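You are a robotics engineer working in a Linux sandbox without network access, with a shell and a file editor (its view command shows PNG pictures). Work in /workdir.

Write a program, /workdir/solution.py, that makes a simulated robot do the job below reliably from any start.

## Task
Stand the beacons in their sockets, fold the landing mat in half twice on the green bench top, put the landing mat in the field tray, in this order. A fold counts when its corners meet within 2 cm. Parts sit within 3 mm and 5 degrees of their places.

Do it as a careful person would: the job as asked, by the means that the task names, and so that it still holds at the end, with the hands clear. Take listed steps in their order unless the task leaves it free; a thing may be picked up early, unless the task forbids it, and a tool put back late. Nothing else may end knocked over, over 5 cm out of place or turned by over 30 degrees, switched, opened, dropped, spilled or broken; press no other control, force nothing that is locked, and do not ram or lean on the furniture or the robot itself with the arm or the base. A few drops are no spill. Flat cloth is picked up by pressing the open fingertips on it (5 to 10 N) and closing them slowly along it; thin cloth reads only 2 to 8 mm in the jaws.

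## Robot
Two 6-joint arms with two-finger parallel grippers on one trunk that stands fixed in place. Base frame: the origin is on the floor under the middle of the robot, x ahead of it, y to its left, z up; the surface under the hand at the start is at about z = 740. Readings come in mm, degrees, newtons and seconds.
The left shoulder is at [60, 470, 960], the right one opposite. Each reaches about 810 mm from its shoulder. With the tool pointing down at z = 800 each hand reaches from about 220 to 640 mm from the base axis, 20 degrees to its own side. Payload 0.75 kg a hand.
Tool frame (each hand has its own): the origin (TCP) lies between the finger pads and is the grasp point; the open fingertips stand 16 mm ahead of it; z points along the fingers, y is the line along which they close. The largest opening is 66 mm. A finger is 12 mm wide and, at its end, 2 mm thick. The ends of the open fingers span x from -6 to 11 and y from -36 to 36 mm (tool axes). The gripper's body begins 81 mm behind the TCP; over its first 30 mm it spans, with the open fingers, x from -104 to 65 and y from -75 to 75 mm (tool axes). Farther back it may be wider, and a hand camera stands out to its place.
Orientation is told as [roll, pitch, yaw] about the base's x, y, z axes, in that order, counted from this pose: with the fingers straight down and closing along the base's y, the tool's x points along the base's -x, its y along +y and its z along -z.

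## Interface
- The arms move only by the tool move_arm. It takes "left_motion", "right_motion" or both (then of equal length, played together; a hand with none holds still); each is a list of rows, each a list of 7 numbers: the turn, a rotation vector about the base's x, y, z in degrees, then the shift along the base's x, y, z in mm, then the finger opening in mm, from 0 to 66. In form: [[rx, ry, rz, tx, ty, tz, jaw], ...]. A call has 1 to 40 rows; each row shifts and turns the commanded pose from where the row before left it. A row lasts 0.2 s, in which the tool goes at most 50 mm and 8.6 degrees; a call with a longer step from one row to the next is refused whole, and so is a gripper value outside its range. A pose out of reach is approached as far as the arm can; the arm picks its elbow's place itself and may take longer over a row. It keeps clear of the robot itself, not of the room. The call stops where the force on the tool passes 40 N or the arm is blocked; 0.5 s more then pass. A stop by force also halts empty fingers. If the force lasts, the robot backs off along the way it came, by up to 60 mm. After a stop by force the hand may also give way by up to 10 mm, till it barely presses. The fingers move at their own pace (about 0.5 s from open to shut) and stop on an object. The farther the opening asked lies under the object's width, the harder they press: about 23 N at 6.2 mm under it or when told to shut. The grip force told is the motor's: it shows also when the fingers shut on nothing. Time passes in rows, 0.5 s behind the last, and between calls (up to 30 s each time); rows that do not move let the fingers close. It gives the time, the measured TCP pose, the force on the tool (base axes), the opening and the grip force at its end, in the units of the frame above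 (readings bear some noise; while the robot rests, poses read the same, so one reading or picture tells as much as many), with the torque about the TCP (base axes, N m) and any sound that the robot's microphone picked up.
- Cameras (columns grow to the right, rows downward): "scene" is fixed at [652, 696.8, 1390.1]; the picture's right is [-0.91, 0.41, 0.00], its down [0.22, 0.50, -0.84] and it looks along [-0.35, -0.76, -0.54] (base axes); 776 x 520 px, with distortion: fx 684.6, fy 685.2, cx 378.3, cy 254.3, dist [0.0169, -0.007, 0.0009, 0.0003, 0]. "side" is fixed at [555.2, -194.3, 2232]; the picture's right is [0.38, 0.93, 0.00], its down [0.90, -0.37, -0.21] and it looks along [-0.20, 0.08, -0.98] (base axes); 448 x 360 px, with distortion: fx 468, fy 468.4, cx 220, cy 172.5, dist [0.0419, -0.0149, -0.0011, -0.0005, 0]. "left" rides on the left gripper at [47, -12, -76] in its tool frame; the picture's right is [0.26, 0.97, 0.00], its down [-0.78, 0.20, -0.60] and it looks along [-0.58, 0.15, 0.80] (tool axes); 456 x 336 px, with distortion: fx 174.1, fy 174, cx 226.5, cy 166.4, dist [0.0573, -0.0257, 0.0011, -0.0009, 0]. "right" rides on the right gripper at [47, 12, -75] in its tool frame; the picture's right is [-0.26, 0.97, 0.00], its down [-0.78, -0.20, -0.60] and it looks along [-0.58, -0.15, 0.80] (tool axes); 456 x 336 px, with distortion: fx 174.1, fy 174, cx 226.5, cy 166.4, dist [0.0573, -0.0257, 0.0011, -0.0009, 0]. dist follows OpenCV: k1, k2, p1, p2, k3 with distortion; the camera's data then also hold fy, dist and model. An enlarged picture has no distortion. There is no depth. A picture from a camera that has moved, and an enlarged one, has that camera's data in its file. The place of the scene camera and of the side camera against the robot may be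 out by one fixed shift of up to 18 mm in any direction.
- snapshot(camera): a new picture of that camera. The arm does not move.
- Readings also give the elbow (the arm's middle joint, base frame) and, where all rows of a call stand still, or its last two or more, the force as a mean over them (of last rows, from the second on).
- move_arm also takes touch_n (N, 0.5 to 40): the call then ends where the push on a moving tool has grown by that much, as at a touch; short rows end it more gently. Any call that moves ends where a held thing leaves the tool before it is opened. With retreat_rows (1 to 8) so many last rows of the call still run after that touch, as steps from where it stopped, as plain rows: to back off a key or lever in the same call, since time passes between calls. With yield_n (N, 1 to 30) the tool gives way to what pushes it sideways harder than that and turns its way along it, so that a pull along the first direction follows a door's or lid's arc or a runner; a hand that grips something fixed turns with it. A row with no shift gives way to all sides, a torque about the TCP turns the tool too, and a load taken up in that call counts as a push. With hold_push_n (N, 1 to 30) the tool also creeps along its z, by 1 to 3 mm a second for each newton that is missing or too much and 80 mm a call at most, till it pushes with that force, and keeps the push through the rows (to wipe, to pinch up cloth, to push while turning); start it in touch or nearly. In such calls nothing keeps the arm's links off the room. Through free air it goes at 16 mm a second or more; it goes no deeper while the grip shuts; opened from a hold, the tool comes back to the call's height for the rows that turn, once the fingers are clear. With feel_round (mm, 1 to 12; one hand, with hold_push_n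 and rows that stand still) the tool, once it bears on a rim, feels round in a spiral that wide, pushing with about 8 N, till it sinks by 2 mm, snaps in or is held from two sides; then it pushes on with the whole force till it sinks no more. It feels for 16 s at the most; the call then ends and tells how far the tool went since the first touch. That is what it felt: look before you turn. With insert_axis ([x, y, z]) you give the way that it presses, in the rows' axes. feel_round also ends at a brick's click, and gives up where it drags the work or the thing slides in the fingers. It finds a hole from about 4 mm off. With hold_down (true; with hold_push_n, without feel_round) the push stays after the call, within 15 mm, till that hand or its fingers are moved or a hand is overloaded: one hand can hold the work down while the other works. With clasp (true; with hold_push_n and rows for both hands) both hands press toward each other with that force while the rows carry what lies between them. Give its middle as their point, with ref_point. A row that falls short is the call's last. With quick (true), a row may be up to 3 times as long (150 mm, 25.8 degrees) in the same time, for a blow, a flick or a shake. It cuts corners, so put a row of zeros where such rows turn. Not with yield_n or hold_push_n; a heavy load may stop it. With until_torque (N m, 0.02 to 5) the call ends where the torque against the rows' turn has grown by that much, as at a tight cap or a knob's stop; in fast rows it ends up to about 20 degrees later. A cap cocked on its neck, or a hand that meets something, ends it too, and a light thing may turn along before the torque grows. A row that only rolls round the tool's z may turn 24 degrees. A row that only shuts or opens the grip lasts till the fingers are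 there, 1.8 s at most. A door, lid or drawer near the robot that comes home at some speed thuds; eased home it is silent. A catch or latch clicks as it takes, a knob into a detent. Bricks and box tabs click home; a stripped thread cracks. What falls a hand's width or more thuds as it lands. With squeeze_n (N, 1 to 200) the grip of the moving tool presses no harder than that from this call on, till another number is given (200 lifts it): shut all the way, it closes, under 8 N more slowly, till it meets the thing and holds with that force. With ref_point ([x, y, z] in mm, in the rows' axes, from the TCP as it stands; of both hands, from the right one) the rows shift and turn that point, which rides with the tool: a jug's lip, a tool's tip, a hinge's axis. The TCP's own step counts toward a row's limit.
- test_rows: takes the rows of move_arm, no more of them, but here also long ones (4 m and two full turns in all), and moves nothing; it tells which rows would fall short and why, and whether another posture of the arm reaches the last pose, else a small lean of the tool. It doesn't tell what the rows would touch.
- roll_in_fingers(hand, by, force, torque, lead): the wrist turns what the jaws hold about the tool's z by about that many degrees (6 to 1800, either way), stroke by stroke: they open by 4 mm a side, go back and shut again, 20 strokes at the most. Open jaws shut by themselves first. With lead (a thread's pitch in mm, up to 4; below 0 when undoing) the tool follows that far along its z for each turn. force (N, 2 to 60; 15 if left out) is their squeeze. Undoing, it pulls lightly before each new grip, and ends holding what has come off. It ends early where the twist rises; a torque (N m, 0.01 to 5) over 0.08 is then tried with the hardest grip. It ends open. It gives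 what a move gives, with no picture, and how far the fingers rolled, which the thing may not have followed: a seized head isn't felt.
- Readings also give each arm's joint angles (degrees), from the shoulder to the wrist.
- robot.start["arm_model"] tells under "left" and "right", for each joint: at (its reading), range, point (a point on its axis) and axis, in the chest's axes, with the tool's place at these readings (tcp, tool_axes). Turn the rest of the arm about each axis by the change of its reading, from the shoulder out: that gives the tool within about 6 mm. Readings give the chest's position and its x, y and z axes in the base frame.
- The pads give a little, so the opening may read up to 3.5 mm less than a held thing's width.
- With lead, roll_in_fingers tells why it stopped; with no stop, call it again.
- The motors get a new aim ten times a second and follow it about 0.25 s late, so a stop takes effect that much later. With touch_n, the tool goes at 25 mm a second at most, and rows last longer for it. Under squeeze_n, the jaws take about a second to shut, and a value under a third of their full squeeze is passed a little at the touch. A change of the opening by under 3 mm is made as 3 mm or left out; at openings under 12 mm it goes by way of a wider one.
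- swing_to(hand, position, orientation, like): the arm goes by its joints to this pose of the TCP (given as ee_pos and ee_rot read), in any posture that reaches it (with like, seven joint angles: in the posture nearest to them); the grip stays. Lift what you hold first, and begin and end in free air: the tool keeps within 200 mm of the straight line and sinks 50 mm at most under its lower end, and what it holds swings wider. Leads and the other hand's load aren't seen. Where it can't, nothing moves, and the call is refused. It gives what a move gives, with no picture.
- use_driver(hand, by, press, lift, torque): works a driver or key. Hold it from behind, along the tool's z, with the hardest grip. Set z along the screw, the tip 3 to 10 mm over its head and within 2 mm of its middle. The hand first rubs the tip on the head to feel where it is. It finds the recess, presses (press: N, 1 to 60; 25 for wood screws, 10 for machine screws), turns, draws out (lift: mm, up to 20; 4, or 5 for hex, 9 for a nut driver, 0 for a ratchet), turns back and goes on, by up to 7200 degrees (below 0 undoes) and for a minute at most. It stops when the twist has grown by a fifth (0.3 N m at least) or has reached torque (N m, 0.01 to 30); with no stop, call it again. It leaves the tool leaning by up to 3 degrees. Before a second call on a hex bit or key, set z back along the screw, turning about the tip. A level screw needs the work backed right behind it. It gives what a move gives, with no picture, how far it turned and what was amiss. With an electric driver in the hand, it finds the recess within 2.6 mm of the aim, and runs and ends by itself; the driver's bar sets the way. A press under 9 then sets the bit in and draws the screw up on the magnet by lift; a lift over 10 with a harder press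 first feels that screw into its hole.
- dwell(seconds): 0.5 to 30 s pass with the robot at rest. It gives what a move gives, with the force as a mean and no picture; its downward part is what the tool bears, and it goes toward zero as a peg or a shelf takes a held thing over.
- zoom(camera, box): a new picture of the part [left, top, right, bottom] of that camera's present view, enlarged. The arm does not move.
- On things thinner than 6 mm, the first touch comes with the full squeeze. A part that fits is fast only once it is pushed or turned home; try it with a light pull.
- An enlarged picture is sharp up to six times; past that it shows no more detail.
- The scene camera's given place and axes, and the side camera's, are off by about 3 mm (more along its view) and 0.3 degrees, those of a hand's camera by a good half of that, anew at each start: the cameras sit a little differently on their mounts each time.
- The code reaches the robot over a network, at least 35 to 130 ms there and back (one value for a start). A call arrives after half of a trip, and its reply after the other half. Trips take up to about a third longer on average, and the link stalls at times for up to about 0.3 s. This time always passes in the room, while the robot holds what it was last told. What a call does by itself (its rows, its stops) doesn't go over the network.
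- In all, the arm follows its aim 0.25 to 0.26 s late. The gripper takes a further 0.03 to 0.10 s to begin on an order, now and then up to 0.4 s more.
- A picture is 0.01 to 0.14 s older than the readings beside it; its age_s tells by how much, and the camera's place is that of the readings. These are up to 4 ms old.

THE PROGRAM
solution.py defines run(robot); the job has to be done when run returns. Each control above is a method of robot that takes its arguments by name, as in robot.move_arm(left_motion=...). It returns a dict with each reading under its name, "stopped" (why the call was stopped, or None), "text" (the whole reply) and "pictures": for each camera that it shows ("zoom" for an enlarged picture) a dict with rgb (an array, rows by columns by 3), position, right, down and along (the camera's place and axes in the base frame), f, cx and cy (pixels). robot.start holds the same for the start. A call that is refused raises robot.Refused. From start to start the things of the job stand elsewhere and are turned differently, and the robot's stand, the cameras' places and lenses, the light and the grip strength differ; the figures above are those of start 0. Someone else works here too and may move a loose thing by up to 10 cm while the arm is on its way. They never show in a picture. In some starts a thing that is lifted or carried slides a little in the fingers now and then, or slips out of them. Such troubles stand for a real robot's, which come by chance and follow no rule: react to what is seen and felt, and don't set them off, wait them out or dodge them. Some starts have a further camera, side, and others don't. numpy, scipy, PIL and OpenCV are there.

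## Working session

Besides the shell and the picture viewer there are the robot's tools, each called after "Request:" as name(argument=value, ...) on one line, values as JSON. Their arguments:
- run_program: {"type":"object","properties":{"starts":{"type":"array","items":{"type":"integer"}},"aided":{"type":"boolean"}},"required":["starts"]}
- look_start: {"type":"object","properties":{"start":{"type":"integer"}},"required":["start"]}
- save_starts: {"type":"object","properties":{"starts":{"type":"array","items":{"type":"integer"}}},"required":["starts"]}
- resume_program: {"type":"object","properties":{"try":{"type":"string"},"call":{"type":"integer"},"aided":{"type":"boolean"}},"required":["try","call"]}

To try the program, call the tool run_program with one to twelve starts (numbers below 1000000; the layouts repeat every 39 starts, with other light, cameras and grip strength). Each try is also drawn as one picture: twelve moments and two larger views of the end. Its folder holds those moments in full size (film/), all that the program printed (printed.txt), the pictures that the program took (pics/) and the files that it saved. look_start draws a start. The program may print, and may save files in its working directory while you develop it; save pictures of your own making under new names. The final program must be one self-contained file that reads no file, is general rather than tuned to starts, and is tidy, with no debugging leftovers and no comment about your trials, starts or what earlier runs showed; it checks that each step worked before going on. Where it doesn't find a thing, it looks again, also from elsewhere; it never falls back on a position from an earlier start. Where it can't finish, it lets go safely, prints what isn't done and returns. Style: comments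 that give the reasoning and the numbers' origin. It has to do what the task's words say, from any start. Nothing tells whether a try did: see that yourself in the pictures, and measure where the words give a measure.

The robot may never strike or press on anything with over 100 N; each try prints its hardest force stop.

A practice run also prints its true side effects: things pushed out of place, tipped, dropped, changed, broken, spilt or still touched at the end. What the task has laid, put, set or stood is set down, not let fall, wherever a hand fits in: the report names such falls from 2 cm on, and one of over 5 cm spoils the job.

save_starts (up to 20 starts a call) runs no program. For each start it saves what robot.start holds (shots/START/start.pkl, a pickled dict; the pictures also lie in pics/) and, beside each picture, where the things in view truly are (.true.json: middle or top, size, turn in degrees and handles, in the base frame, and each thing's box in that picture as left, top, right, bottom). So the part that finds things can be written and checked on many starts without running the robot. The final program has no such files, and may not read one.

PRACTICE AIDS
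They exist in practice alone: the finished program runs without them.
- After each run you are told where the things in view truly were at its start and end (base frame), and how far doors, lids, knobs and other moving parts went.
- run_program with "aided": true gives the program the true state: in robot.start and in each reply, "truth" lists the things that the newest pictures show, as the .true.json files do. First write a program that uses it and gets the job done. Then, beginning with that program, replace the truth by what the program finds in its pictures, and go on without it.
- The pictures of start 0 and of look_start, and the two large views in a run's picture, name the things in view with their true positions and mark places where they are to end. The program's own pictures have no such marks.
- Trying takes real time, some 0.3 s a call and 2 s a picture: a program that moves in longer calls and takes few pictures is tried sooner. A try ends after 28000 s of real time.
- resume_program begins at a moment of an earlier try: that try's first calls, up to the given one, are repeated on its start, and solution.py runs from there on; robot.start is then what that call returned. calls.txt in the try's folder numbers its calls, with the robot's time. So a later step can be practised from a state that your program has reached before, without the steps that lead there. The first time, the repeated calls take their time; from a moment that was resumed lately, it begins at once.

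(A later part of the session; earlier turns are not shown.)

View /workdir/view/a.png

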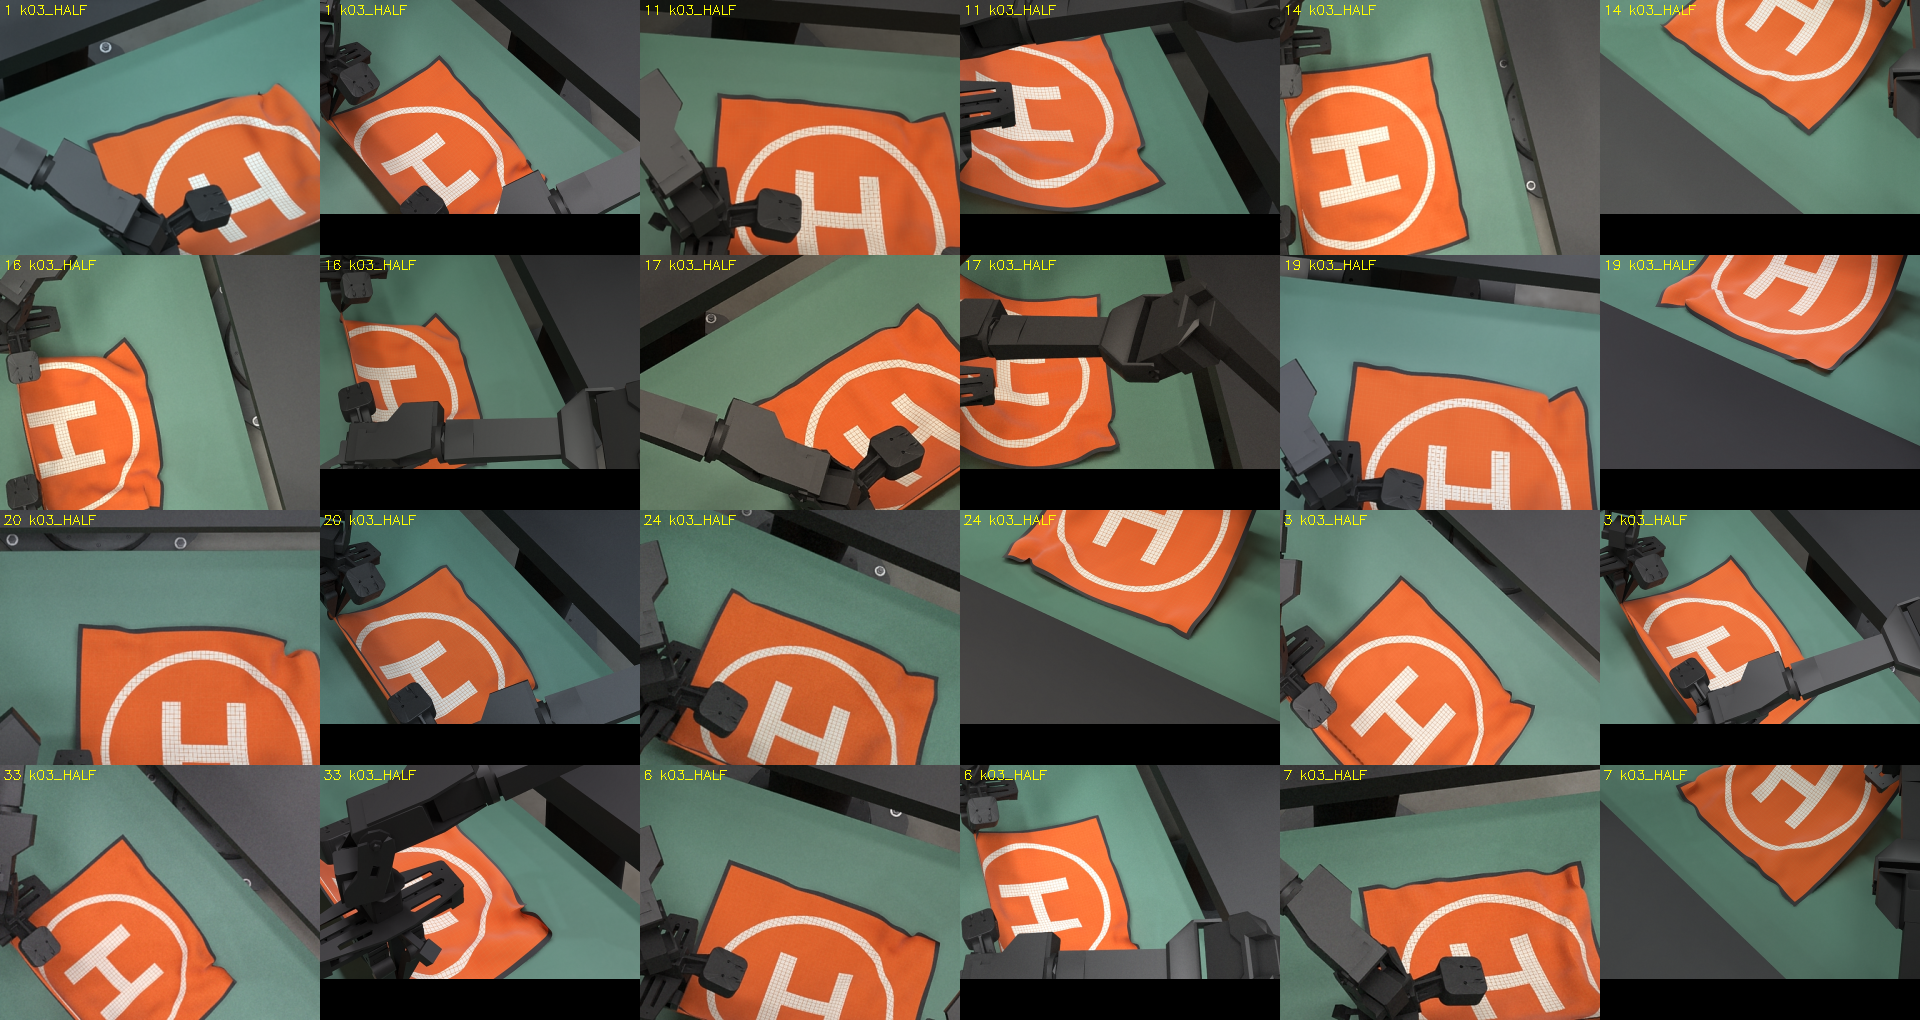

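```bash
cd /workdir && sed -n '/def fold_over/,/def fold_once/p' dev/old_60_030.py; grep -hE "^(F2 holds|  DOWN|  SHUT|  EASED|DRAWN|AIM|BEFORE|PINCH|FOLD1|F2=)" runs/030_start{7,11,17,6}/log.txt | cut -c1-190; cat src/22_kit.py | sed -n 1,80p
```

```text
    def fold_over(self, targets, length, over):
        """Lay the held edge on the far one, along an arc about the crease that is to form.
        `targets` are the far corners, each with its way out, for the hands that look for them;
        `over(back, height)` gives both poses that far short of the targets."""
        rig = self.rig

        def arc(angle):
            forward, height = (length / 2 - 14) * way(angle)
            return length / 2 - forward, height

        for points, reach in (((arc(100), arc(80)), 80), ((arc(50),), 45), (((36, 58),), 22)):
            self.move([over(*point) for point in points], step=22.0)
            for side, (guess, outward) in targets.items():
                tip = corner_near(rig.hand_view(side)[0], guess, outward, reach)
                targets[side] = guess if tip is None else tip, outward
                say('AIM', side, tip is not None, rnd(targets[side][0]), 'nearest true', rnd(min(own()[:, :2] - targets[side][0], key=norm)))  #DEV
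        self.move([over(DEV["flop"] + 4, 30)], step=18.0)
        self.move([over(DEV['flop'], 14)])
        rig.settle(over(DEV['flop'], DEV['low']), within=2.5, degrees=2, tries=2)
        self.check(SIDES)
        dev_state(rig, 'BEFORE', hands=list(targets)); say('  aim', rnd([t[0] for t in targets.values()]))  #DEV
        rig.set_jaws(dict.fromkeys(SIDES, 10))
        if DEV['wipe']:
            ahead = over(DEV['flop'] - DEV['wipe'], DEV['low'])
            rig.go(ahead, step=9.0)
            dev_state(rig, 'WIPED')  #DEV
        rig.rise(SIDES, 90, 20.0)

    def fold_once(self):
PINCH [('left', 1.6, 20.4, 16, [328, 281, 759]), ('right', 1.6, 19.8, 17, [336, -19, 758])]
AIM left True [441, 222] nearest true [11, 9]
AIM right True [443, -102] nearest true [5, -3]
AIM left True [445, 230] nearest true [6, 6]
AIM right True [449, -103] nearest true [4, -3]
AIM left True [447, 231] nearest true [4, 4]
AIM right True [451, -105] nearest true [4, -2]
BEFORE [[438, 226, 18], [442, -84, 27], [457, -108, 0], [448, 243, 0]] tips [[436, 214, 10], [440, -88, 9]] far 350 open 0.45
FOLD1 err [-2, -11, 7] [0, 16, 5] open 0.45
F2 holds [[311, -108], [443, -99]] [36, 0] gap 46 spare [7, 55] stand 15
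  DOWN [[3, 313, 4], [20, -9, 4], [20, -26, 0], [7, 321, 0]] tips [440, -80, 0] spread 347
  SHUT 2.0 [[-14, 285, 3], [6, -2, 11], [17, -2, 7], [-7, 295, 2]] tips [439, -75, 1] spread 298
PINCH [('left', 1.9, 20.6, 6, [315, -82, 757]), ('right', 1.9, 20.2, -14, [441, -75, 761])]
  EASED [[-7, 279, 1], [6, -2, 32], [17, -2, 27], [-2, 288, 0]] tips [441, -75, 21] spread 292
DRAWN [[420, 63, 1], [453, -160, 139], [464, -160, 134], [425, 71, 0]] tips [[324, -183, 143], [447, -157, 127]] far 269 open 0.32
AIM right True [419, 64] nearest true [-1, -3]
AIM right True [419, 63] nearest true [-1, -1]
AIM right True [421, 62] nearest true [-1, -2]
BEFORE [[424, 60, 1], [416, 37, 17], [427, 38, 11], [428, 63, 0]] tips [[286, 35, 12], [409, 42, 7]] far 27 open 0.19
F2= [[2, -2, 1], [-10, 1, 3], [3, 1, 8], [6, 1, 0]] at [423, 61] spread 16 flat 16 open 0.19
PINCH [('right', 2.5, 19.6, 1, [349, -70, 759])]
PINCH [('left', 1.7, 19.0, 11, [307, 282, 759]), ('right', 1.7, 18.7, 14, [291, -27, 758])]
AIM left True [468, 236] nearest true [-8, -6]
AIM right True [459, -106] nearest true [6, -1]
AIM left True [461, 237] nearest true [-2, -7]
AIM right True [462, -105] nearest true [3, -2]
AIM left True [459, 235] nearest true [1, -5]
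AIM right True [464, -106] nearest true [1, -2]
BEFORE [[452, 224, 13], [451, -102, 8], [469, -108, 0], [460, 231, 0]] tips [[451, 222, 9], [453, -90, 9]] far 338 open 0.47
FOLD1 err [1, -5, 1] [-5, 6, 13] open 0.47
F2 holds [[322, -108], [454, -106]] [36, 0] gap 45 spare [7, 49] stand 26
  DOWN [[0, 307, 1], [11, -24, 15], [16, -30, 0], [0, 312, 0]] tips [455, -75, 0] spread 343
  SHUT 2.1 [[-12, 276, 1], [14, 0, 15], [11, 0, 1], [-11, 282, 0]] tips [455, -71, 1] spread 283
PINCH [('left', 1.9, 19.3, 5, [326, -91, 760]), ('right', 2.1, 19.8, -13, [454, -72, 761])]
  EASED [[-8, 272, 1], [15, 0, 34], [12, 1, 20], [-9, 277, 0]] tips [454, -72, 21] spread 281
DRAWN [[425, 67, 5], [481, -161, 142], [478, -161, 128], [424, 72, 0]] tips [[335, -194, 127], [466, -159, 129]] far 271 open 0.33
AIM right True [420, 66] nearest true [4, 0]
AIM right True [419, 67] nearest true [5, -1]
AIM right True [421, 67] nearest true [3, -1]
BEFORE [[423, 64, 1], [419, 48, 18], [415, 53, 5], [425, 65, 0]] tips [[282, 23, 50], [406, 52, 7]] far 16 open 0.18
F2= [[5, -4, 1], [-6, 10, 9], [-7, -3, 15], [7, -3, 0]] at [420, 68] spread 21 flat 18 open 0.2
PINCH [('right', 1.7, 19.2, 2, [377, -65, 761])]
PINCH [('left', 1.8, 22.2, 15, [342, 251, 760]), ('right', 1.8, 22.3, 14, [329, -47, 757])]
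AIM left True [415, 241] nearest true [1, -5]
AIM right True [412, -109] nearest true [7, -1]
AIM left True [413, 237] nearest true [3, -3]
AIM right True [413, -109] nearest true [6, -1]
AIM left True [411, 239] nearest true [3, -2]
AIM right True [412, -109] nearest true [7, -1]
BEFORE [[396, 235, 10], [399, -101, 6], [419, -110, 0], [413, 239, 1]] tips [[393, 223, 4], [394, -94, 3]] far 348 open 0.42
FOLD1 err [-1, -1, 1] [13, 15, 11] open 0.44
F2 holds [[291, -111], [422, -96]] [20, -12] gap 26 spare [6, 30] stand 13
  DOWN [[-10, 318, 1], [18, -15, 14], [9, -30, 0], [-8, 317, 0]] tips [415, -77, 0] spread 349
  SHUT 2.2 [[-14, 283, 2], [13, -2, 19], [3, -2, 1], [-15, 286, 0]] tips [415, -73, 0] spread 289
PINCH [('left', 2.0, 22.0, -1, [287, -81, 758]), ('right', 2.0, 21.4, -12, [414, -73, 760])]
  EASED [[-5, 278, 2], [14, -2, 38], [4, -3, 20], [-9, 281, 0]] tips [414, -73, 20] spread 287
DRAWN [[410, 70, 2], [439, -162, 147], [429, -162, 128], [410, 70, 0]] tips [[296, -179, 113], [426, -159, 129]] far 265 open 0.31
AIM right True [414, 59] nearest true [0, 1]
AIM right True [412, 58] nearest true [2, 2]
AIM right False [412, 58] nearest true [3, 1]
BEFORE [[419, 62, 2], [419, 30, 25], [407, 33, 7], [416, 59, 0]] tips [[277, 28, 4], [401, 35, 4]] far 28 open 0.19
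F2= [[1, -1, 2], [8, 15, 1], [-9, -5, 15], [-1, -8, 0]] at [419, 99] spread 30 flat 26 open 0.19
PINCH [('right', 0.0, 16.6, 0, [358, -29, 762])]
PINCH [('right', 2.2, 14.0, 3, [359, -26, 757])]
PINCH [('left', 1.6, 18.6, 13, [280, 307, 759]), ('right', 1.6, 18.5, 16, [306, 13, 758])]
AIM left True [411, 220] nearest true [6, 3]
AIM right True [428, -102] nearest true [-3, -1]
AIM left True [409, 224] nearest true [5, 2]
AIM right True [431, -103] nearest true [0, -2]
AIM left True [407, 224] nearest true [3, 1]
AIM right True [436, -102] nearest true [-1, -3]
BEFORE [[392, 214, 13], [420, -107, 18], [444, -104, 7], [405, 233, 4]] tips [[392, 208, 3], [418, -86, 3]] far 339 open 0.41
FOLD1 err [-2, -9, 2] [-5, 0, 1] open 0.43
F2 holds [[299, -116], [429, -103]] [30, 0] gap 31 spare [-6, 68] stand 6
  DOWN [[-35, 313, 2], [9, -21, 9], [17, -18, 0], [-31, 320, 0]] tips [431, -83, 0] spread 344
  SHUT 1.6 [[-58, 279, 3], [-6, -4, 10], [13, -2, 4], [-52, 288, 1]] tips [432, -78, 1] spread 296
PINCH [('left', 1.9, 19.2, 4, [299, -94, 757]), ('right', 1.6, 18.3, -11, [432, -81, 757])]
  EASED [[-57, 277, 2], [-5, -4, 27], [13, -2, 21], [-50, 286, 0]] tips [432, -81, 17] spread 296
DRAWN [[372, 75, 2], [441, -161, 136], [460, -159, 130], [380, 82, 0]] tips [[313, -185, 117], [446, -156, 127]] far 285 open 0.3
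AIM right False [430, 47] nearest true [-49, 28]
AIM right False [430, 47] nearest true [-48, 27]
AIM right False [430, 47] nearest true [7, -38]
BEFORE [[375, 72, 6], [417, 27, 22], [436, 30, 17], [382, 74, 0]] tips [[291, 19, 10], [423, 33, 13]] far 71 open 0.19
F2= [[-26, 13, 0], [14, -8, 4], [28, -15, 9], [-15, 10, 0]] at [401, 72] spread 61 flat 60 open 0.2
PINCH [('right', 0.0, 19.5, 2, [325, -54, 760])]
PINCH [('right', 1.9, 19.2, 3, [327, -50, 760])]


# ---------------------------------------------------------------- bench, beacons and tray in pictures

# Sizes measured in enlarged pictures.
BEACON_RADIUS, BEACON_HEIGHT, DOME_RADIUS, DOME_FOOT = 18.0, 59.0, 17.15, 28.0
SOCKET_PITCH, SOCKET_BORE, SOCKET_OUTSIDE = 72.0, 19.0, 23.0
TRAY_FLOOR, SOCKET_TOP, TRAY_RIM = BENCH + 4, BENCH + 19, BENCH + 28
TRAY_INSIDE, TRAY_WALL, SOCKETS_TO_MIDDLE = 240.0, 6.0, 153.0


def circle(count):
    return way(np.arange(count) * 360.0 / count).T


def lathe(profile):
    """Points on a round body, from (radius, height) pairs."""
    return np.vstack([np.c_[radius * circle(48), np.full(48, height)] for radius, height in profile])


DOME = lathe([(DOME_RADIUS, DOME_FOOT)] + [way(a) * DOME_RADIUS + [0, BEACON_HEIGHT - DOME_RADIUS]
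                                           for a in range(0, 91, 10)])
BEACON = np.vstack([DOME, lathe([(BEACON_RADIUS, 0), (BEACON_RADIUS, DOME_FOOT)])])
DOME_MIDDLE = 43.0   # height above the foot that the middle of the dome's silhouette stands for
GRIP_HEIGHT = 37.0   # of the TCP above the foot: the fingertips end 6 mm above a socket's rim


def blobs(mask, least):
    """Convex hulls of a mask's patches (which closes highlights and bores), with areas and middles."""
    found = []
    for rim in cv2.findContours(mask.astype(np.uint8), cv2.RETR_EXTERNAL, cv2.CHAIN_APPROX_SIMPLE)[0]:
        moments = cv2.moments(cv2.convexHull(rim))
        if moments["m00"] >= least:
            found.append((moments["m00"], np.array([moments["m10"], moments["m01"]]) / moments["m00"]))
    return found


def silhouette(view, points):
    return cv2.convexHull(view.project(points).astype(np.float32))


def shadow_of(view, points, margin=3):
    mask = np.zeros(view.blind.shape, np.uint8)
    cv2.fillConvexPoly(mask, np.round(silhouette(view, points)).astype(np.int32), 1)
    return morph(mask, cv2.MORPH_DILATE, margin)


def bench_marks(view):
    """Marks on the bench's own edges: those green edges that lie on the hull of all green."""
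    count, labels, stats, _ = cv2.connectedComponentsWithStats(
        morph(view.masks[GREEN], cv2.MORPH_OPEN, 2).astype(np.uint8))
    large = [k for k in range(1, count) if stats[k, cv2.CC_STAT_AREA] > 0.02 * labels.size]
    marks = edge_marks(view, GREEN, 12.0)
    if not large or not len(marks):
        return marks[:0]
    rim = cv2.convexHull(np.argwhere(np.isin(labels, large))[:, ::-1].astype(np.float32))
    hull = view.on_plane(rim[:, 0])[:, :2].astype(np.float32)
    depth = lambda xy: np.array([cv2.pointPolygonTest(hull, tuple(map(float, p)), True) for p in xy])
    here, inside = depth(marks[:, :2]), depth(marks[:, :2] - 20 * marks[:, 4:6])
    return marks[(np.abs(here) < 7) & (inside - here > 18)]


def find_domes(view):
    """Where on the bench beacons would stand to show the amber patches of a picture."""
    places = []
    for area, uv in blobs(morph(view.masks[AMBER] & ~view.blind, cv2.MORPH_OPEN, 1), 12):
        foot = view.on_plane(uv, BENCH + DOME_MIDDLE)[0] - DOME_MIDDLE * UP
        if foot[0] > STAND_FRONT and norm(foot) < 1400:
            share = area / max(cv2.contourArea(silhouette(view, foot + DOME)), 1)
            if 0.35 < share < 2.2:
                places.append(foot)
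    return places


def fit_dome(view, foot, height_doubt):
    """The foot of an upright beacon, from its dome's outline; None if the outline doesn't match.
    One picture tells the height only by the dome's size, so it is tied to the guess."""
    view = copy.copy(view)
    view.blind = np.zeros_like(view.blind)      # a held dome stands in front of the fingers
    normals, guess = circle(36), np.array(foot, float)
```

```bash
cd /workdir && cat src/40_beacons.py
```

```text
# ---------------------------------------------------------------- step 1: the beacons

BEACON_JAWS = 58.0     # 11 mm to spare each side, yet clear of a neighbour 70 mm away
SLIDE = 16.0           # a beacon that slides in the fingers catches again this much lower, by its round top
LOW_CARRY = TRAY_RIM + SLIDE + 3            # a carried foot clears the tray and the mat's ridge ...
HIGH_CARRY = BENCH + BEACON_HEIGHT + 22     # ... or also the standing beacons
RIGHTING_LEAN = -32.0  # a fallen beacon is taken at this lean and stands a quarter turn later: at
                       # both ends the hand's body clears the bench by 15 mm or more
DOWN = [0.0, 0.0, -1.0]


def distance_to_leg(point, a, b):
    share = np.clip((point - a) @ (b - a) / max((b - a) @ (b - a), 1e-9), 0, 1)
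    return norm(point - a - share * (b - a))


class Beacons:
    """Takes the beacons to their sockets with the right hand, which alone reaches the tray."""

    def __init__(self, rig, room):
        self.rig, self.room = rig, room
        self.grip = np.zeros(3)     # the held beacon's foot in tool axes
        self.lean = 0.0             # the hand's lean with that beacon upright
        self.width = 0.0            # the opening that goes with that grip
        self.unseen_slide = False
        self.others = []

    def free_sockets(self):
        return [socket for socket in self.room.tray.sockets
                if all(norm((foot - socket)[:2]) > 8 for foot in self.room.beacons)]

    def loose(self):
        return [foot for foot in self.room.beacons
                if all(norm((foot - socket)[:2]) > 8 for socket in self.room.tray.sockets)]

    def run(self):
        rig, room = self.rig, self.room
        for _ in range(14):
            room.look_at_beacons()
            if not self.free_sockets():
                return
            if not self.loose():
                raise Trouble("a beacon was not found")
            try:
                fallen = self.take(min(self.loose(), key=lambda p: norm(p[:2] - room.tray.origin)))
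                if fallen:
                    self.pick_up(*fallen)
                elif self.lean > 20 or not self.seat():
                    self.set_aside()
            except Trouble as trouble:
                print("Trying again:", trouble)
                say("TROUBLE", trouble)  #DEV
            self.let_go()
            rig.park(["right"])
            room.look_at_tray()
        raise Trouble("the beacons would not go into their sockets")

    def grasp_for(self, foot):
        """The most upright grasp within reach whose fingers keep clear of the other things."""
        def cost(heading, lean):
            pose = Pose(foot + GRIP_HEIGHT * UP, tool_axes(heading, lean))
            fingers = foot[:2] + np.outer([-42, -32, 32, 42], left_of(way(heading)))
            gap = min([norm(fingers - other[:2]).min() - BEACON_RADIUS for other in self.others] + [30.0])
            return (2 * abs(lean) + 0.1 * abs(heading) + 3 * (30 - gap) + 50 * self.room.tray.covers(fingers, 4).any()
                    + 50 * max(0, 20 - reach_to_spare("right", pose)) + 50 * max(0, 12 - stand_clearance(pose)))
        return min(itertools.product(range(-60, 91, 15), range(-30, 46, 5)), key=lambda c: cost(*c))

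    def take(self, foot):
        """Come down in stages and look at each: the beacon may be moved while the hand is on its
        way. If it turns out to have fallen over, tell how it lies instead of taking it."""
        rig, room = self.rig, self.room
        self.others = [other for other in room.beacons if other is not foot]
        heights, stage = (130.0, 50.0, 0.0), 0
        for _ in range(12):
            if stage == 0:
                heading, self.lean = self.grasp_for(foot)
                say('TAKE', rnd(foot), heading, self.lean)  #DEV
            goal = Pose(foot + (GRIP_HEIGHT + heights[stage]) * UP, tool_axes(heading, self.lean))
            if rig.go({"right": goal}, step=(48.0, 25.0, 12.0)[stage], jaws={"right": BEACON_JAWS}):
                raise Trouble("the hand met something on its way to a beacon")
            if stage:
                rig.settle({"right": goal}, within=(3.0, 2.0)[stage - 1], degrees=1.0, tries=2)
            view, _ = rig.hand_view("right", room.marks)
            fallen = stage == 0 and find_lying(view, foot, room.tray)
            if fallen:
                return fallen
            before = foot
            fits = (fit_dome(view, guess, 3.0) for guess in [before] + find_domes(view))
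            foot = next((fit for fit in fits if fit is not None and norm(fit - before) < 130
                         and all(norm(fit - other) > 25 for other in self.others)), None)
            if foot is None:
                raise Trouble("the beacon is no longer where it stood")
            off = rig.pose("right").R.T @ (foot + GRIP_HEIGHT * UP - rig.pose("right").p)
            if norm(foot - before) > (25, 10, 10)[stage]:
                rig.go({"right": rig.pose("right").shifted(max(heights[1] - heights[stage], 0) * UP)})
                stage = 0
            elif stage < 2:
                stage += 1
            elif (np.abs(off) < [3, 4, 3]).all():
                break
        else:
            raise Trouble("the hand did not come to rest round the beacon")
        self.shut_on(foot)
        return None

    def shut_on(self, foot):
        self.rig.play({"right": [(np.zeros(3), np.zeros(3), jaw) for jaw in (48, 42, 37, 25)]})
        pose = self.rig.pose("right")
        self.grip, self.width, self.unseen_slide = pose.R.T @ (foot - pose.p), self.rig.opening("right"), False
        self.check_hold()

    def pick_up(self, point, axis):
        """Stand a fallen beacon on the bench. If it lies awkwardly for that, only lay it down
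        again where the next attempt will find it handy."""
        rig, room = self.rig, self.room
        spot = room.free_spot(room.tray.middle + [0, 200])
        off = wrap(heading_of(axis) - heading_of(point - SHOULDER["right"]))
        pose = Pose(point, tool_axes(heading_of(axis), RIGHTING_LEAN))
        handy = abs(off) < 115 and reach_to_spare("right", pose) > 15 and stand_clearance(pose) > 10
        say('FALLEN', rnd(point), rnd(axis, 2), handy)  #DEV
        lean = RIGHTING_LEAN if handy else 0.0
        reverse = 180 * (not handy and abs(off) > 90)      # keeps the wrist off its end stop
        for height, step in ((70, 40.0), (35, 15.0), (3, 10.0)):
            goal = Pose(point + height * UP, reaching("right", point, tool_axes(heading_of(axis) + reverse, lean)).R)
            if rig.go({"right": goal}, step=step, jaws={"right": BEACON_JAWS - 6}):
                break
            if height == 70:    # it may have rolled on
                point, axis = find_lying(rig.hand_view("right", room.marks)[0], point, room.tray) or (point, axis)
            else:
                rig.settle({"right": goal}, within=3.0, degrees=2.0, tries=2)
        self.shut_on(point - GRIP_HEIGHT * at_height(axis, 0))
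        rig.lift(["right"], 85)
        if handy:
            self.lean = 90 + RIGHTING_LEAN
            rig.go({"right": self.holding_at(at_height(spot, HIGH_CARRY))}, step=30.0)
            rig.go({"right": self.holding_at(spot + 14 * UP)}, step=12.0)
        else:
            R = tool_axes(heading_of(spot - SHOULDER["right"]) + 80 - reverse)
            rig.follow({"right": [Pose(at_height(spot, z), R) for z in (HIGH_CARRY + 25, BENCH + 34)]}, step=20.0)
        self.check_hold()
        self.press_down(14)

    def check_hold(self):
        """The opening is steady to 0.3 mm; it narrows by 2 mm when the beacon slides."""
        opening = self.rig.opening("right")
        if abs(opening - 2 * DOME_RADIUS) > 5:
            raise Trouble("the beacon is not in the fingers")
        if opening < self.width - 1.2:
            self.grip = self.grip + SLIDE * tool_axes(0, self.lean).T @ DOWN
            self.width, self.unseen_slide = opening, True
            say('  SLID', opening)  #DEV

    def held_foot(self):
        pose = self.rig.pose("right")
        return pose.p + pose.R @ self.grip

    def holding_at(self, foot):
        """The pose that has the held beacon upright with its foot there."""
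        R = tool_axes(heading_of(self.room.tray.ahead), self.lean)
        return Pose(foot - R @ self.grip, R)

    def carry(self, *places):
        """Lift and carry over the places, as low as what stands on the way allows."""
        stops = [self.held_foot()[:2]] + [place[:2] for place in places]
        crowded = any(distance_to_leg(other[:2], a, b) < 65 for other in self.others for a, b in zip(stops, stops[1:]))
        z = HIGH_CARRY if crowded else LOW_CARRY
        for _ in range(3):      # the soft joints lag behind a lift
            if self.held_foot()[2] < z - 6:
                self.rig.go({"right": self.rig.pose("right").shifted((z - self.held_foot()[2]) * UP)}, step=20.0)
        self.check_hold()
        self.rig.follow({"right": [self.holding_at(at_height(place, z)) for place in places]}, step=30.0)
        self.check_hold()

    def look_at_load(self):
        """Find the held beacon anew (it may slide in the fingers); also tell whether the sockets
        are where they were."""
        self.check_hold()
        marks = self.room.marks
        view, fit = self.rig.hand_view("right", marks, self.held_foot() + BEACON)
        view.masks[AMBER] |= view.masks[YELLOW]      # the dome's rim mirrors the green bench
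        fits = (fit_dome(view, self.held_foot() + off * UP, 3.0) for off in (0, -7, 7))
        foot = next((foot for foot in fits if foot is not None), None)
        if foot is not None:
            pose = self.rig.pose("right")
            self.grip, self.unseen_slide = pose.R.T @ (foot - pose.p), False
        say('  grip', rnd(self.grip, 1))  #DEV
        return fit is not None and fit.met[marks[:, 6] == YELLOW].sum() >= 15

    def seat(self):
        """Stand the held beacon in the farthest free socket; tells whether it went in."""
        rig, room = self.rig, self.room
        for _ in range(3):
            socket = self.free_sockets()[0]
            say('SEAT', rnd(socket, 1))  #DEV
            self.carry(socket[:2] + 75 * room.tray.ahead, socket)
            if self.look_at_load():
                break
            rig.park(["right"])
            room.look_at_tray()
            room.look_at_beacons()
        else:
            return False
        aim = socket[:2]
        for attempt in range(4):
            if self.unseen_slide or (attempt and self.grip[2] > GRIP_HEIGHT + 7):      # held by its top, it pivots
                return False
            rig.settle({"right": self.holding_at(at_height(aim, TRAY_RIM + 18))}, within=3.0, degrees=1.0, tries=2)
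            self.sink_to(aim)
            if self.held_foot()[2] > SOCKET_TOP - 2:      # on the rim
                self.look_at_load()
                aim = aim - 0.5 * np.clip((self.held_foot() - socket)[:2], -3, 3)
                say('  RIM', rnd(self.held_foot() - socket, 1))  #DEV
                if attempt < 2:
                    continue
                self.press_down(12, feel_round=3)
            for _ in range(2):
                if self.held_foot()[2] > TRAY_FLOOR + 2:
                    self.press_down(10)
            self.look_at_load()
            say('  SEATED?', rnd(self.held_foot() - socket, 1))  #DEV
            if self.held_foot()[2] < TRAY_FLOOR + 5:
                return True
        return False

    def sink_to(self, aim):
        """The bore leaves 1 mm all round, but whenever the wrist reverses, its friction tilts the
        hand by a degree, 4 mm at the foot. So the hand only ever sinks, and steers as it does."""
        free = None
        for height in (17, 12, 8, 5, 2.5, -4, -9):
            if height in (12, 5, 2.5):
                self.look_at_load()
            foot = self.held_foot()
            drop = np.clip(foot[2] - SOCKET_TOP - height, 1.5, 12 if height > 0 else 6.5)
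            sideways = np.clip(aim - foot[:2], -0.8 * drop, 0.8 * drop) * (height > -9)
            self.rig.play({"right": [(np.zeros(3), at_height(sideways, -drop), self.rig.jaw["right"])]})
            say('   foot', rnd(self.held_foot() - at_height(aim, SOCKET_TOP), 1))  #DEV
            force = self.rig.readings["right_force"][2]
            free = force if free is None else free
            if force > free + 14:      # more than the joints' friction: it bears on the ring
                break

    def press_down(self, rows, **options):
        self.rig.hold_still(["right"], rows, hold_push_n=7, insert_axis=DOWN, **options)

    def set_aside(self):
        """Stand the held beacon on the bench near the tray, to take it again with a fresh, upright grip."""
        spot = self.room.free_spot(self.room.tray.middle + [0, 200])
        self.carry(spot)
        self.rig.go({"right": self.holding_at(spot + 10 * UP)}, step=12.0)
        self.press_down(14)

    def let_go(self):
        rig = self.rig
        rig.play({"right": [(np.zeros(3), np.zeros(3), jaw) for jaw in (42, BEACON_JAWS)]})
        rig.go({"right": rig.pose("right").shifted(80 * UP)}, step=25.0)
```

```bash
cd /workdir && grep -hE "^(VAR|F2=|S [0-9]|  DOWN|  SHUT|S[0-9]=|S[0-9] )" runs/028_start*/log.txt | cut -c1-170 | grep -v "^  DOWN.*spread [23][0-9][0-9]" | grep -v "^  SHUT.*spread [23][0-9][0-9]" | head -70
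```

```text
VAR 54.0 -8.0 back 50
F2= [[37, 9, 3], [43, 16, 5], [-107, -38, 19], [26, 12, 0]] at [411, 0] spread 160 flat 159 open 0.17
VAR 54.0 -8.0 back 65
F2= [[5, -17, 2], [-1, 17, 5], [5, 29, 0], [-8, -29, 0]] at [434, 48] spread 60 flat 60 open 0.17
S 2 3 [439, 77] [-0.22, -0.98]
  DOWN [[7, -23, 0], [3, 11, 1], [8, 24, 0], [-6, -35, 0]] tips [433, 52, 0] spread 61
  SHUT 11 [[11, -3, 0], [-2, -3, 1], [5, 8, 0], [-2, -16, 0]] tips [433, 49, 0] spread 25
S0 [[436, 56, 2], [428, 56, 7], [436, 65, 1], [426, 40, 0]] tips [[241, 615, 322], [239, -619, 328]] far 26 open 0.15
S0= [[5, 2, 2], [-3, 2, 7], [5, 11, 1], [-6, -14, 0]] at [431, 55] spread 27 flat 27 open 0.15
S 2 3 [436, 65] [-0.37, -0.93]
  DOWN [[10, 13, 0], [1, 14, 1], [10, 22, 0], [-2, -1, 0]] tips [429, 40, 0] spread 26
  SHUT 11 [[7, 0, 0], [-3, 1, 1], [3, 4, 0], [-1, 2, 0]] tips [429, 38, 0] spread 10
S1 [[434, 45, 4], [429, 49, 9], [435, 56, 1], [425, 46, 0]] tips [[238, 614, 323], [239, -619, 328]] far 14 open 0.13
S1= [[3, -4, 4], [-2, 0, 9], [4, 7, 1], [-6, -3, 0]] at [431, 49] spread 14 flat 14 open 0.13
VAR 66.0 -8.0 back 65
F2= [[2, -27, 13], [-15, 25, 4], [13, 32, 0], [0, -30, 0]] at [413, 18] spread 62 flat 62 open 0.16
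S 2 3 [426, 49] [-0.2, -0.98]
  DOWN [[-5, -33, 6], [-18, 17, 3], [6, 24, 0], [-10, -34, 0]] tips [422, 21, 0] spread 60
  SHUT 12 [[-8, -34, 10], [-23, 3, 4], [4, 8, 0], [-11, -36, 0]] tips [424, 23, 0] spread 47
S0 [[416, -10, 10], [398, 31, 3], [425, 35, 0], [412, -13, 0]] tips [[241, 616, 323], [240, -614, 332]] far 49 open 0.16
S0= [[3, -21, 10], [-15, 20, 3], [12, 24, 0], [-1, -24, 0]] at [413, 11] spread 50 flat 50 open 0.16
S 2 3 [425, 35] [-0.26, -0.96]
  DOWN [[-2, -21, 0], [-21, 22, 3], [7, 26, 0], [-8, -22, 0]] tips [419, 8, 0] spread 50
  SHUT 13 [[2, -5, 0], [-20, 17, 8], [0, 7, 0], [-4, -6, 0]] tips [419, 5, 0] spread 32
S1 [[420, 4, 5], [398, 29, 6], [422, 17, 0], [416, -1, 0]] tips [[235, 619, 300], [240, -614, 332]] far 19 open 0.16
S1= [[6, -8, 5], [-16, 17, 6], [8, 5, 0], [2, -13, 0]] at [414, 13] spread 36 flat 35 open 0.16
VAR 66.0 3.0 back 65
F2= [[8, -34, 11], [-5, 20, 21], [-3, 39, 0], [0, -25, 0]] at [419, 23] spread 75 flat 74 open 0.17
S 2 0 [415, 62] [0.16, -0.99]
  DOWN [[8, -45, 11], [-4, 7, 6], [-2, 35, 0], [0, -36, 0]] tips [419, 33, 0] spread 82
  SHUT 12 [[7, -47, 11], [-3, -6, 0], [-1, 28, 0], [-2, -38, 0]] tips [420, 32, 0] spread 76
S0 [[427, -15, 11], [418, 32, 1], [420, 60, 0], [418, -6, 0]] tips [[243, 613, 323], [241, -615, 331]] far 65 open 0.17
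S0= [[6, -32, 11], [-3, 14, 1], [-1, 42, 0], [-3, -23, 0]] at [421, 18] spread 75 flat 74 open 0.17
S 2 0 [420, 60] [0.09, -1.0]
  DOWN [[5, -47, 11], [-1, 0, 5], [0, 27, 0], [-4, -37, 0]] tips [422, 31, 0] spread 74
  SHUT 12 [[2, -53, 11], [2, -6, 9], [2, 10, 0], [-6, -43, 0]] tips [423, 33, 0] spread 64
S1 [[424, -19, 11], [424, 31, 9], [423, 48, 0], [417, -11, 0]] tips [[240, 612, 325], [241, -615, 331]] far 58 open 0.17
S1= [[2, -31, 11], [2, 18, 9], [1, 35, 0], [-5, -23, 0]] at [422, 12] spread 67 flat 66 open 0.17
VAR 66.0 -8.0 back 50
F2= [[44, 10, 13], [21, 10, 6], [-83, -35, 19], [18, 14, 0]] at [410, 32] spread 135 flat 135 open 0.17
VAR 54.0 -8.0 plain 65
F2= [[53, -12, 4], [33, 31, 7], [-116, -11, 15], [31, -9, 0]] at [407, 50] spread 169 flat 169 open 0.19
VAR 66.0 3.0 plain 50
F2= [[2, -22, 5], [-5, 18, 14], [2, 35, 1], [0, -30, 0]] at [415, 61] spread 65 flat 65 open 0.18
S 2 3 [418, 96] [-0.03, -1.0]
  DOWN [[1, -33, 5], [-5, 14, 12], [2, 30, 1], [-3, -39, 0]] tips [419, 67, 0] spread 69
  SHUT 13 [[-1, -21, 4], [-6, -1, 12], [2, 15, 1], [-2, -29, 0]] tips [419, 67, 0] spread 44
S0 [[418, 47, 4], [409, 68, 11], [418, 87, 1], [418, 39, 0]] tips [[238, 615, 320], [237, -619, 330]] far 48 open 0.16
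S0= [[2, -13, 4], [-7, 8, 11], [2, 27, 1], [2, -21, 0]] at [415, 60] spread 48 flat 48 open 0.16
S 2 3 [418, 87] [-0.0, -1.0]
  DOWN [[0, -12, 2], [-7, 11, 12], [1, 27, 1], [0, -21, 0]] tips [419, 59, 0] spread 48
  SHUT 11 [[3, -2, 3], [-2, 1, 13], [2, 6, 0], [-1, -7, 0]] tips [419, 59, 0] spread 15
S1 [[421, 58, 2], [411, 70, 11], [417, 75, 1], [415, 53, 0]] tips [[236, 610, 316], [237, -619, 330]] far 22 open 0.14
S1= [[5, -6, 2], [-5, 6, 11], [1, 11, 1], [-1, -11, 0]] at [416, 64] spread 22 flat 22 open 0.14
VAR 66.0 -8.0 plain 65
F2= [[9, -35, 6], [-2, 27, 2], [0, 39, 10], [-8, -31, 0]] at [422, 60] spread 76 flat 76 open 0.17
S 2 0 [422, 99] [0.12, -0.99]
  DOWN [[6, -45, 5], [-2, 17, 0], [-1, 33, 3], [-12, -43, 0]] tips [426, 71, 0] spread 78
  SHUT 11 [[5, -49, 5], [0, 1, 0], [1, 16, 3], [-13, -46, 0]] tips [428, 73, 1] spread 65
S0 [[432, 28, 5], [424, 80, 2], [425, 94, 3], [414, 28, 0]] tips [[241, 616, 320], [242, -617, 333]] far 66 open 0.17
S0= [[8, -29, 5], [0, 22, 2], [1, 36, 3], [-10, -29, 0]] at [424, 58] spread 67 flat 67 open 0.17
S 2 3 [425, 94] [-0.17, -0.99]
  DOWN [[10, -39, 5], [6, 13, 0], [5, 29, 1], [-8, -39, 0]] tips [424, 67, 0] spread 69
  SHUT 11 [[8, -41, 6], [3, -1, 0], [2, 14, 1], [-11, -41, 0]] tips [426, 70, 0] spread 57
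S1 [[433, 31, 5], [425, 74, 1], [424, 88, 2], [415, 28, 0]] tips [[243, 616, 323], [243, -617, 332]] far 60 open 0.17
S1= [[9, -24, 5], [1, 19, 1], [0, 33, 2], [-9, -27, 0]] at [424, 55] spread 61 flat 61 open 0.17
VAR 66.0 3.0 back 50
F2= [[8, -15, 1], [-4, 14, 14], [-3, 15, 6], [0, -15, 0]] at [451, 42] spread 34 flat 32 open 0.17
S 2 0 [448, 57] [0.34, -0.94]
  DOWN [[2, -3, 1], [0, 6, 13], [-4, 28, 1], [-4, -4, 0]] tips [456, 30, 0] spread 32
```

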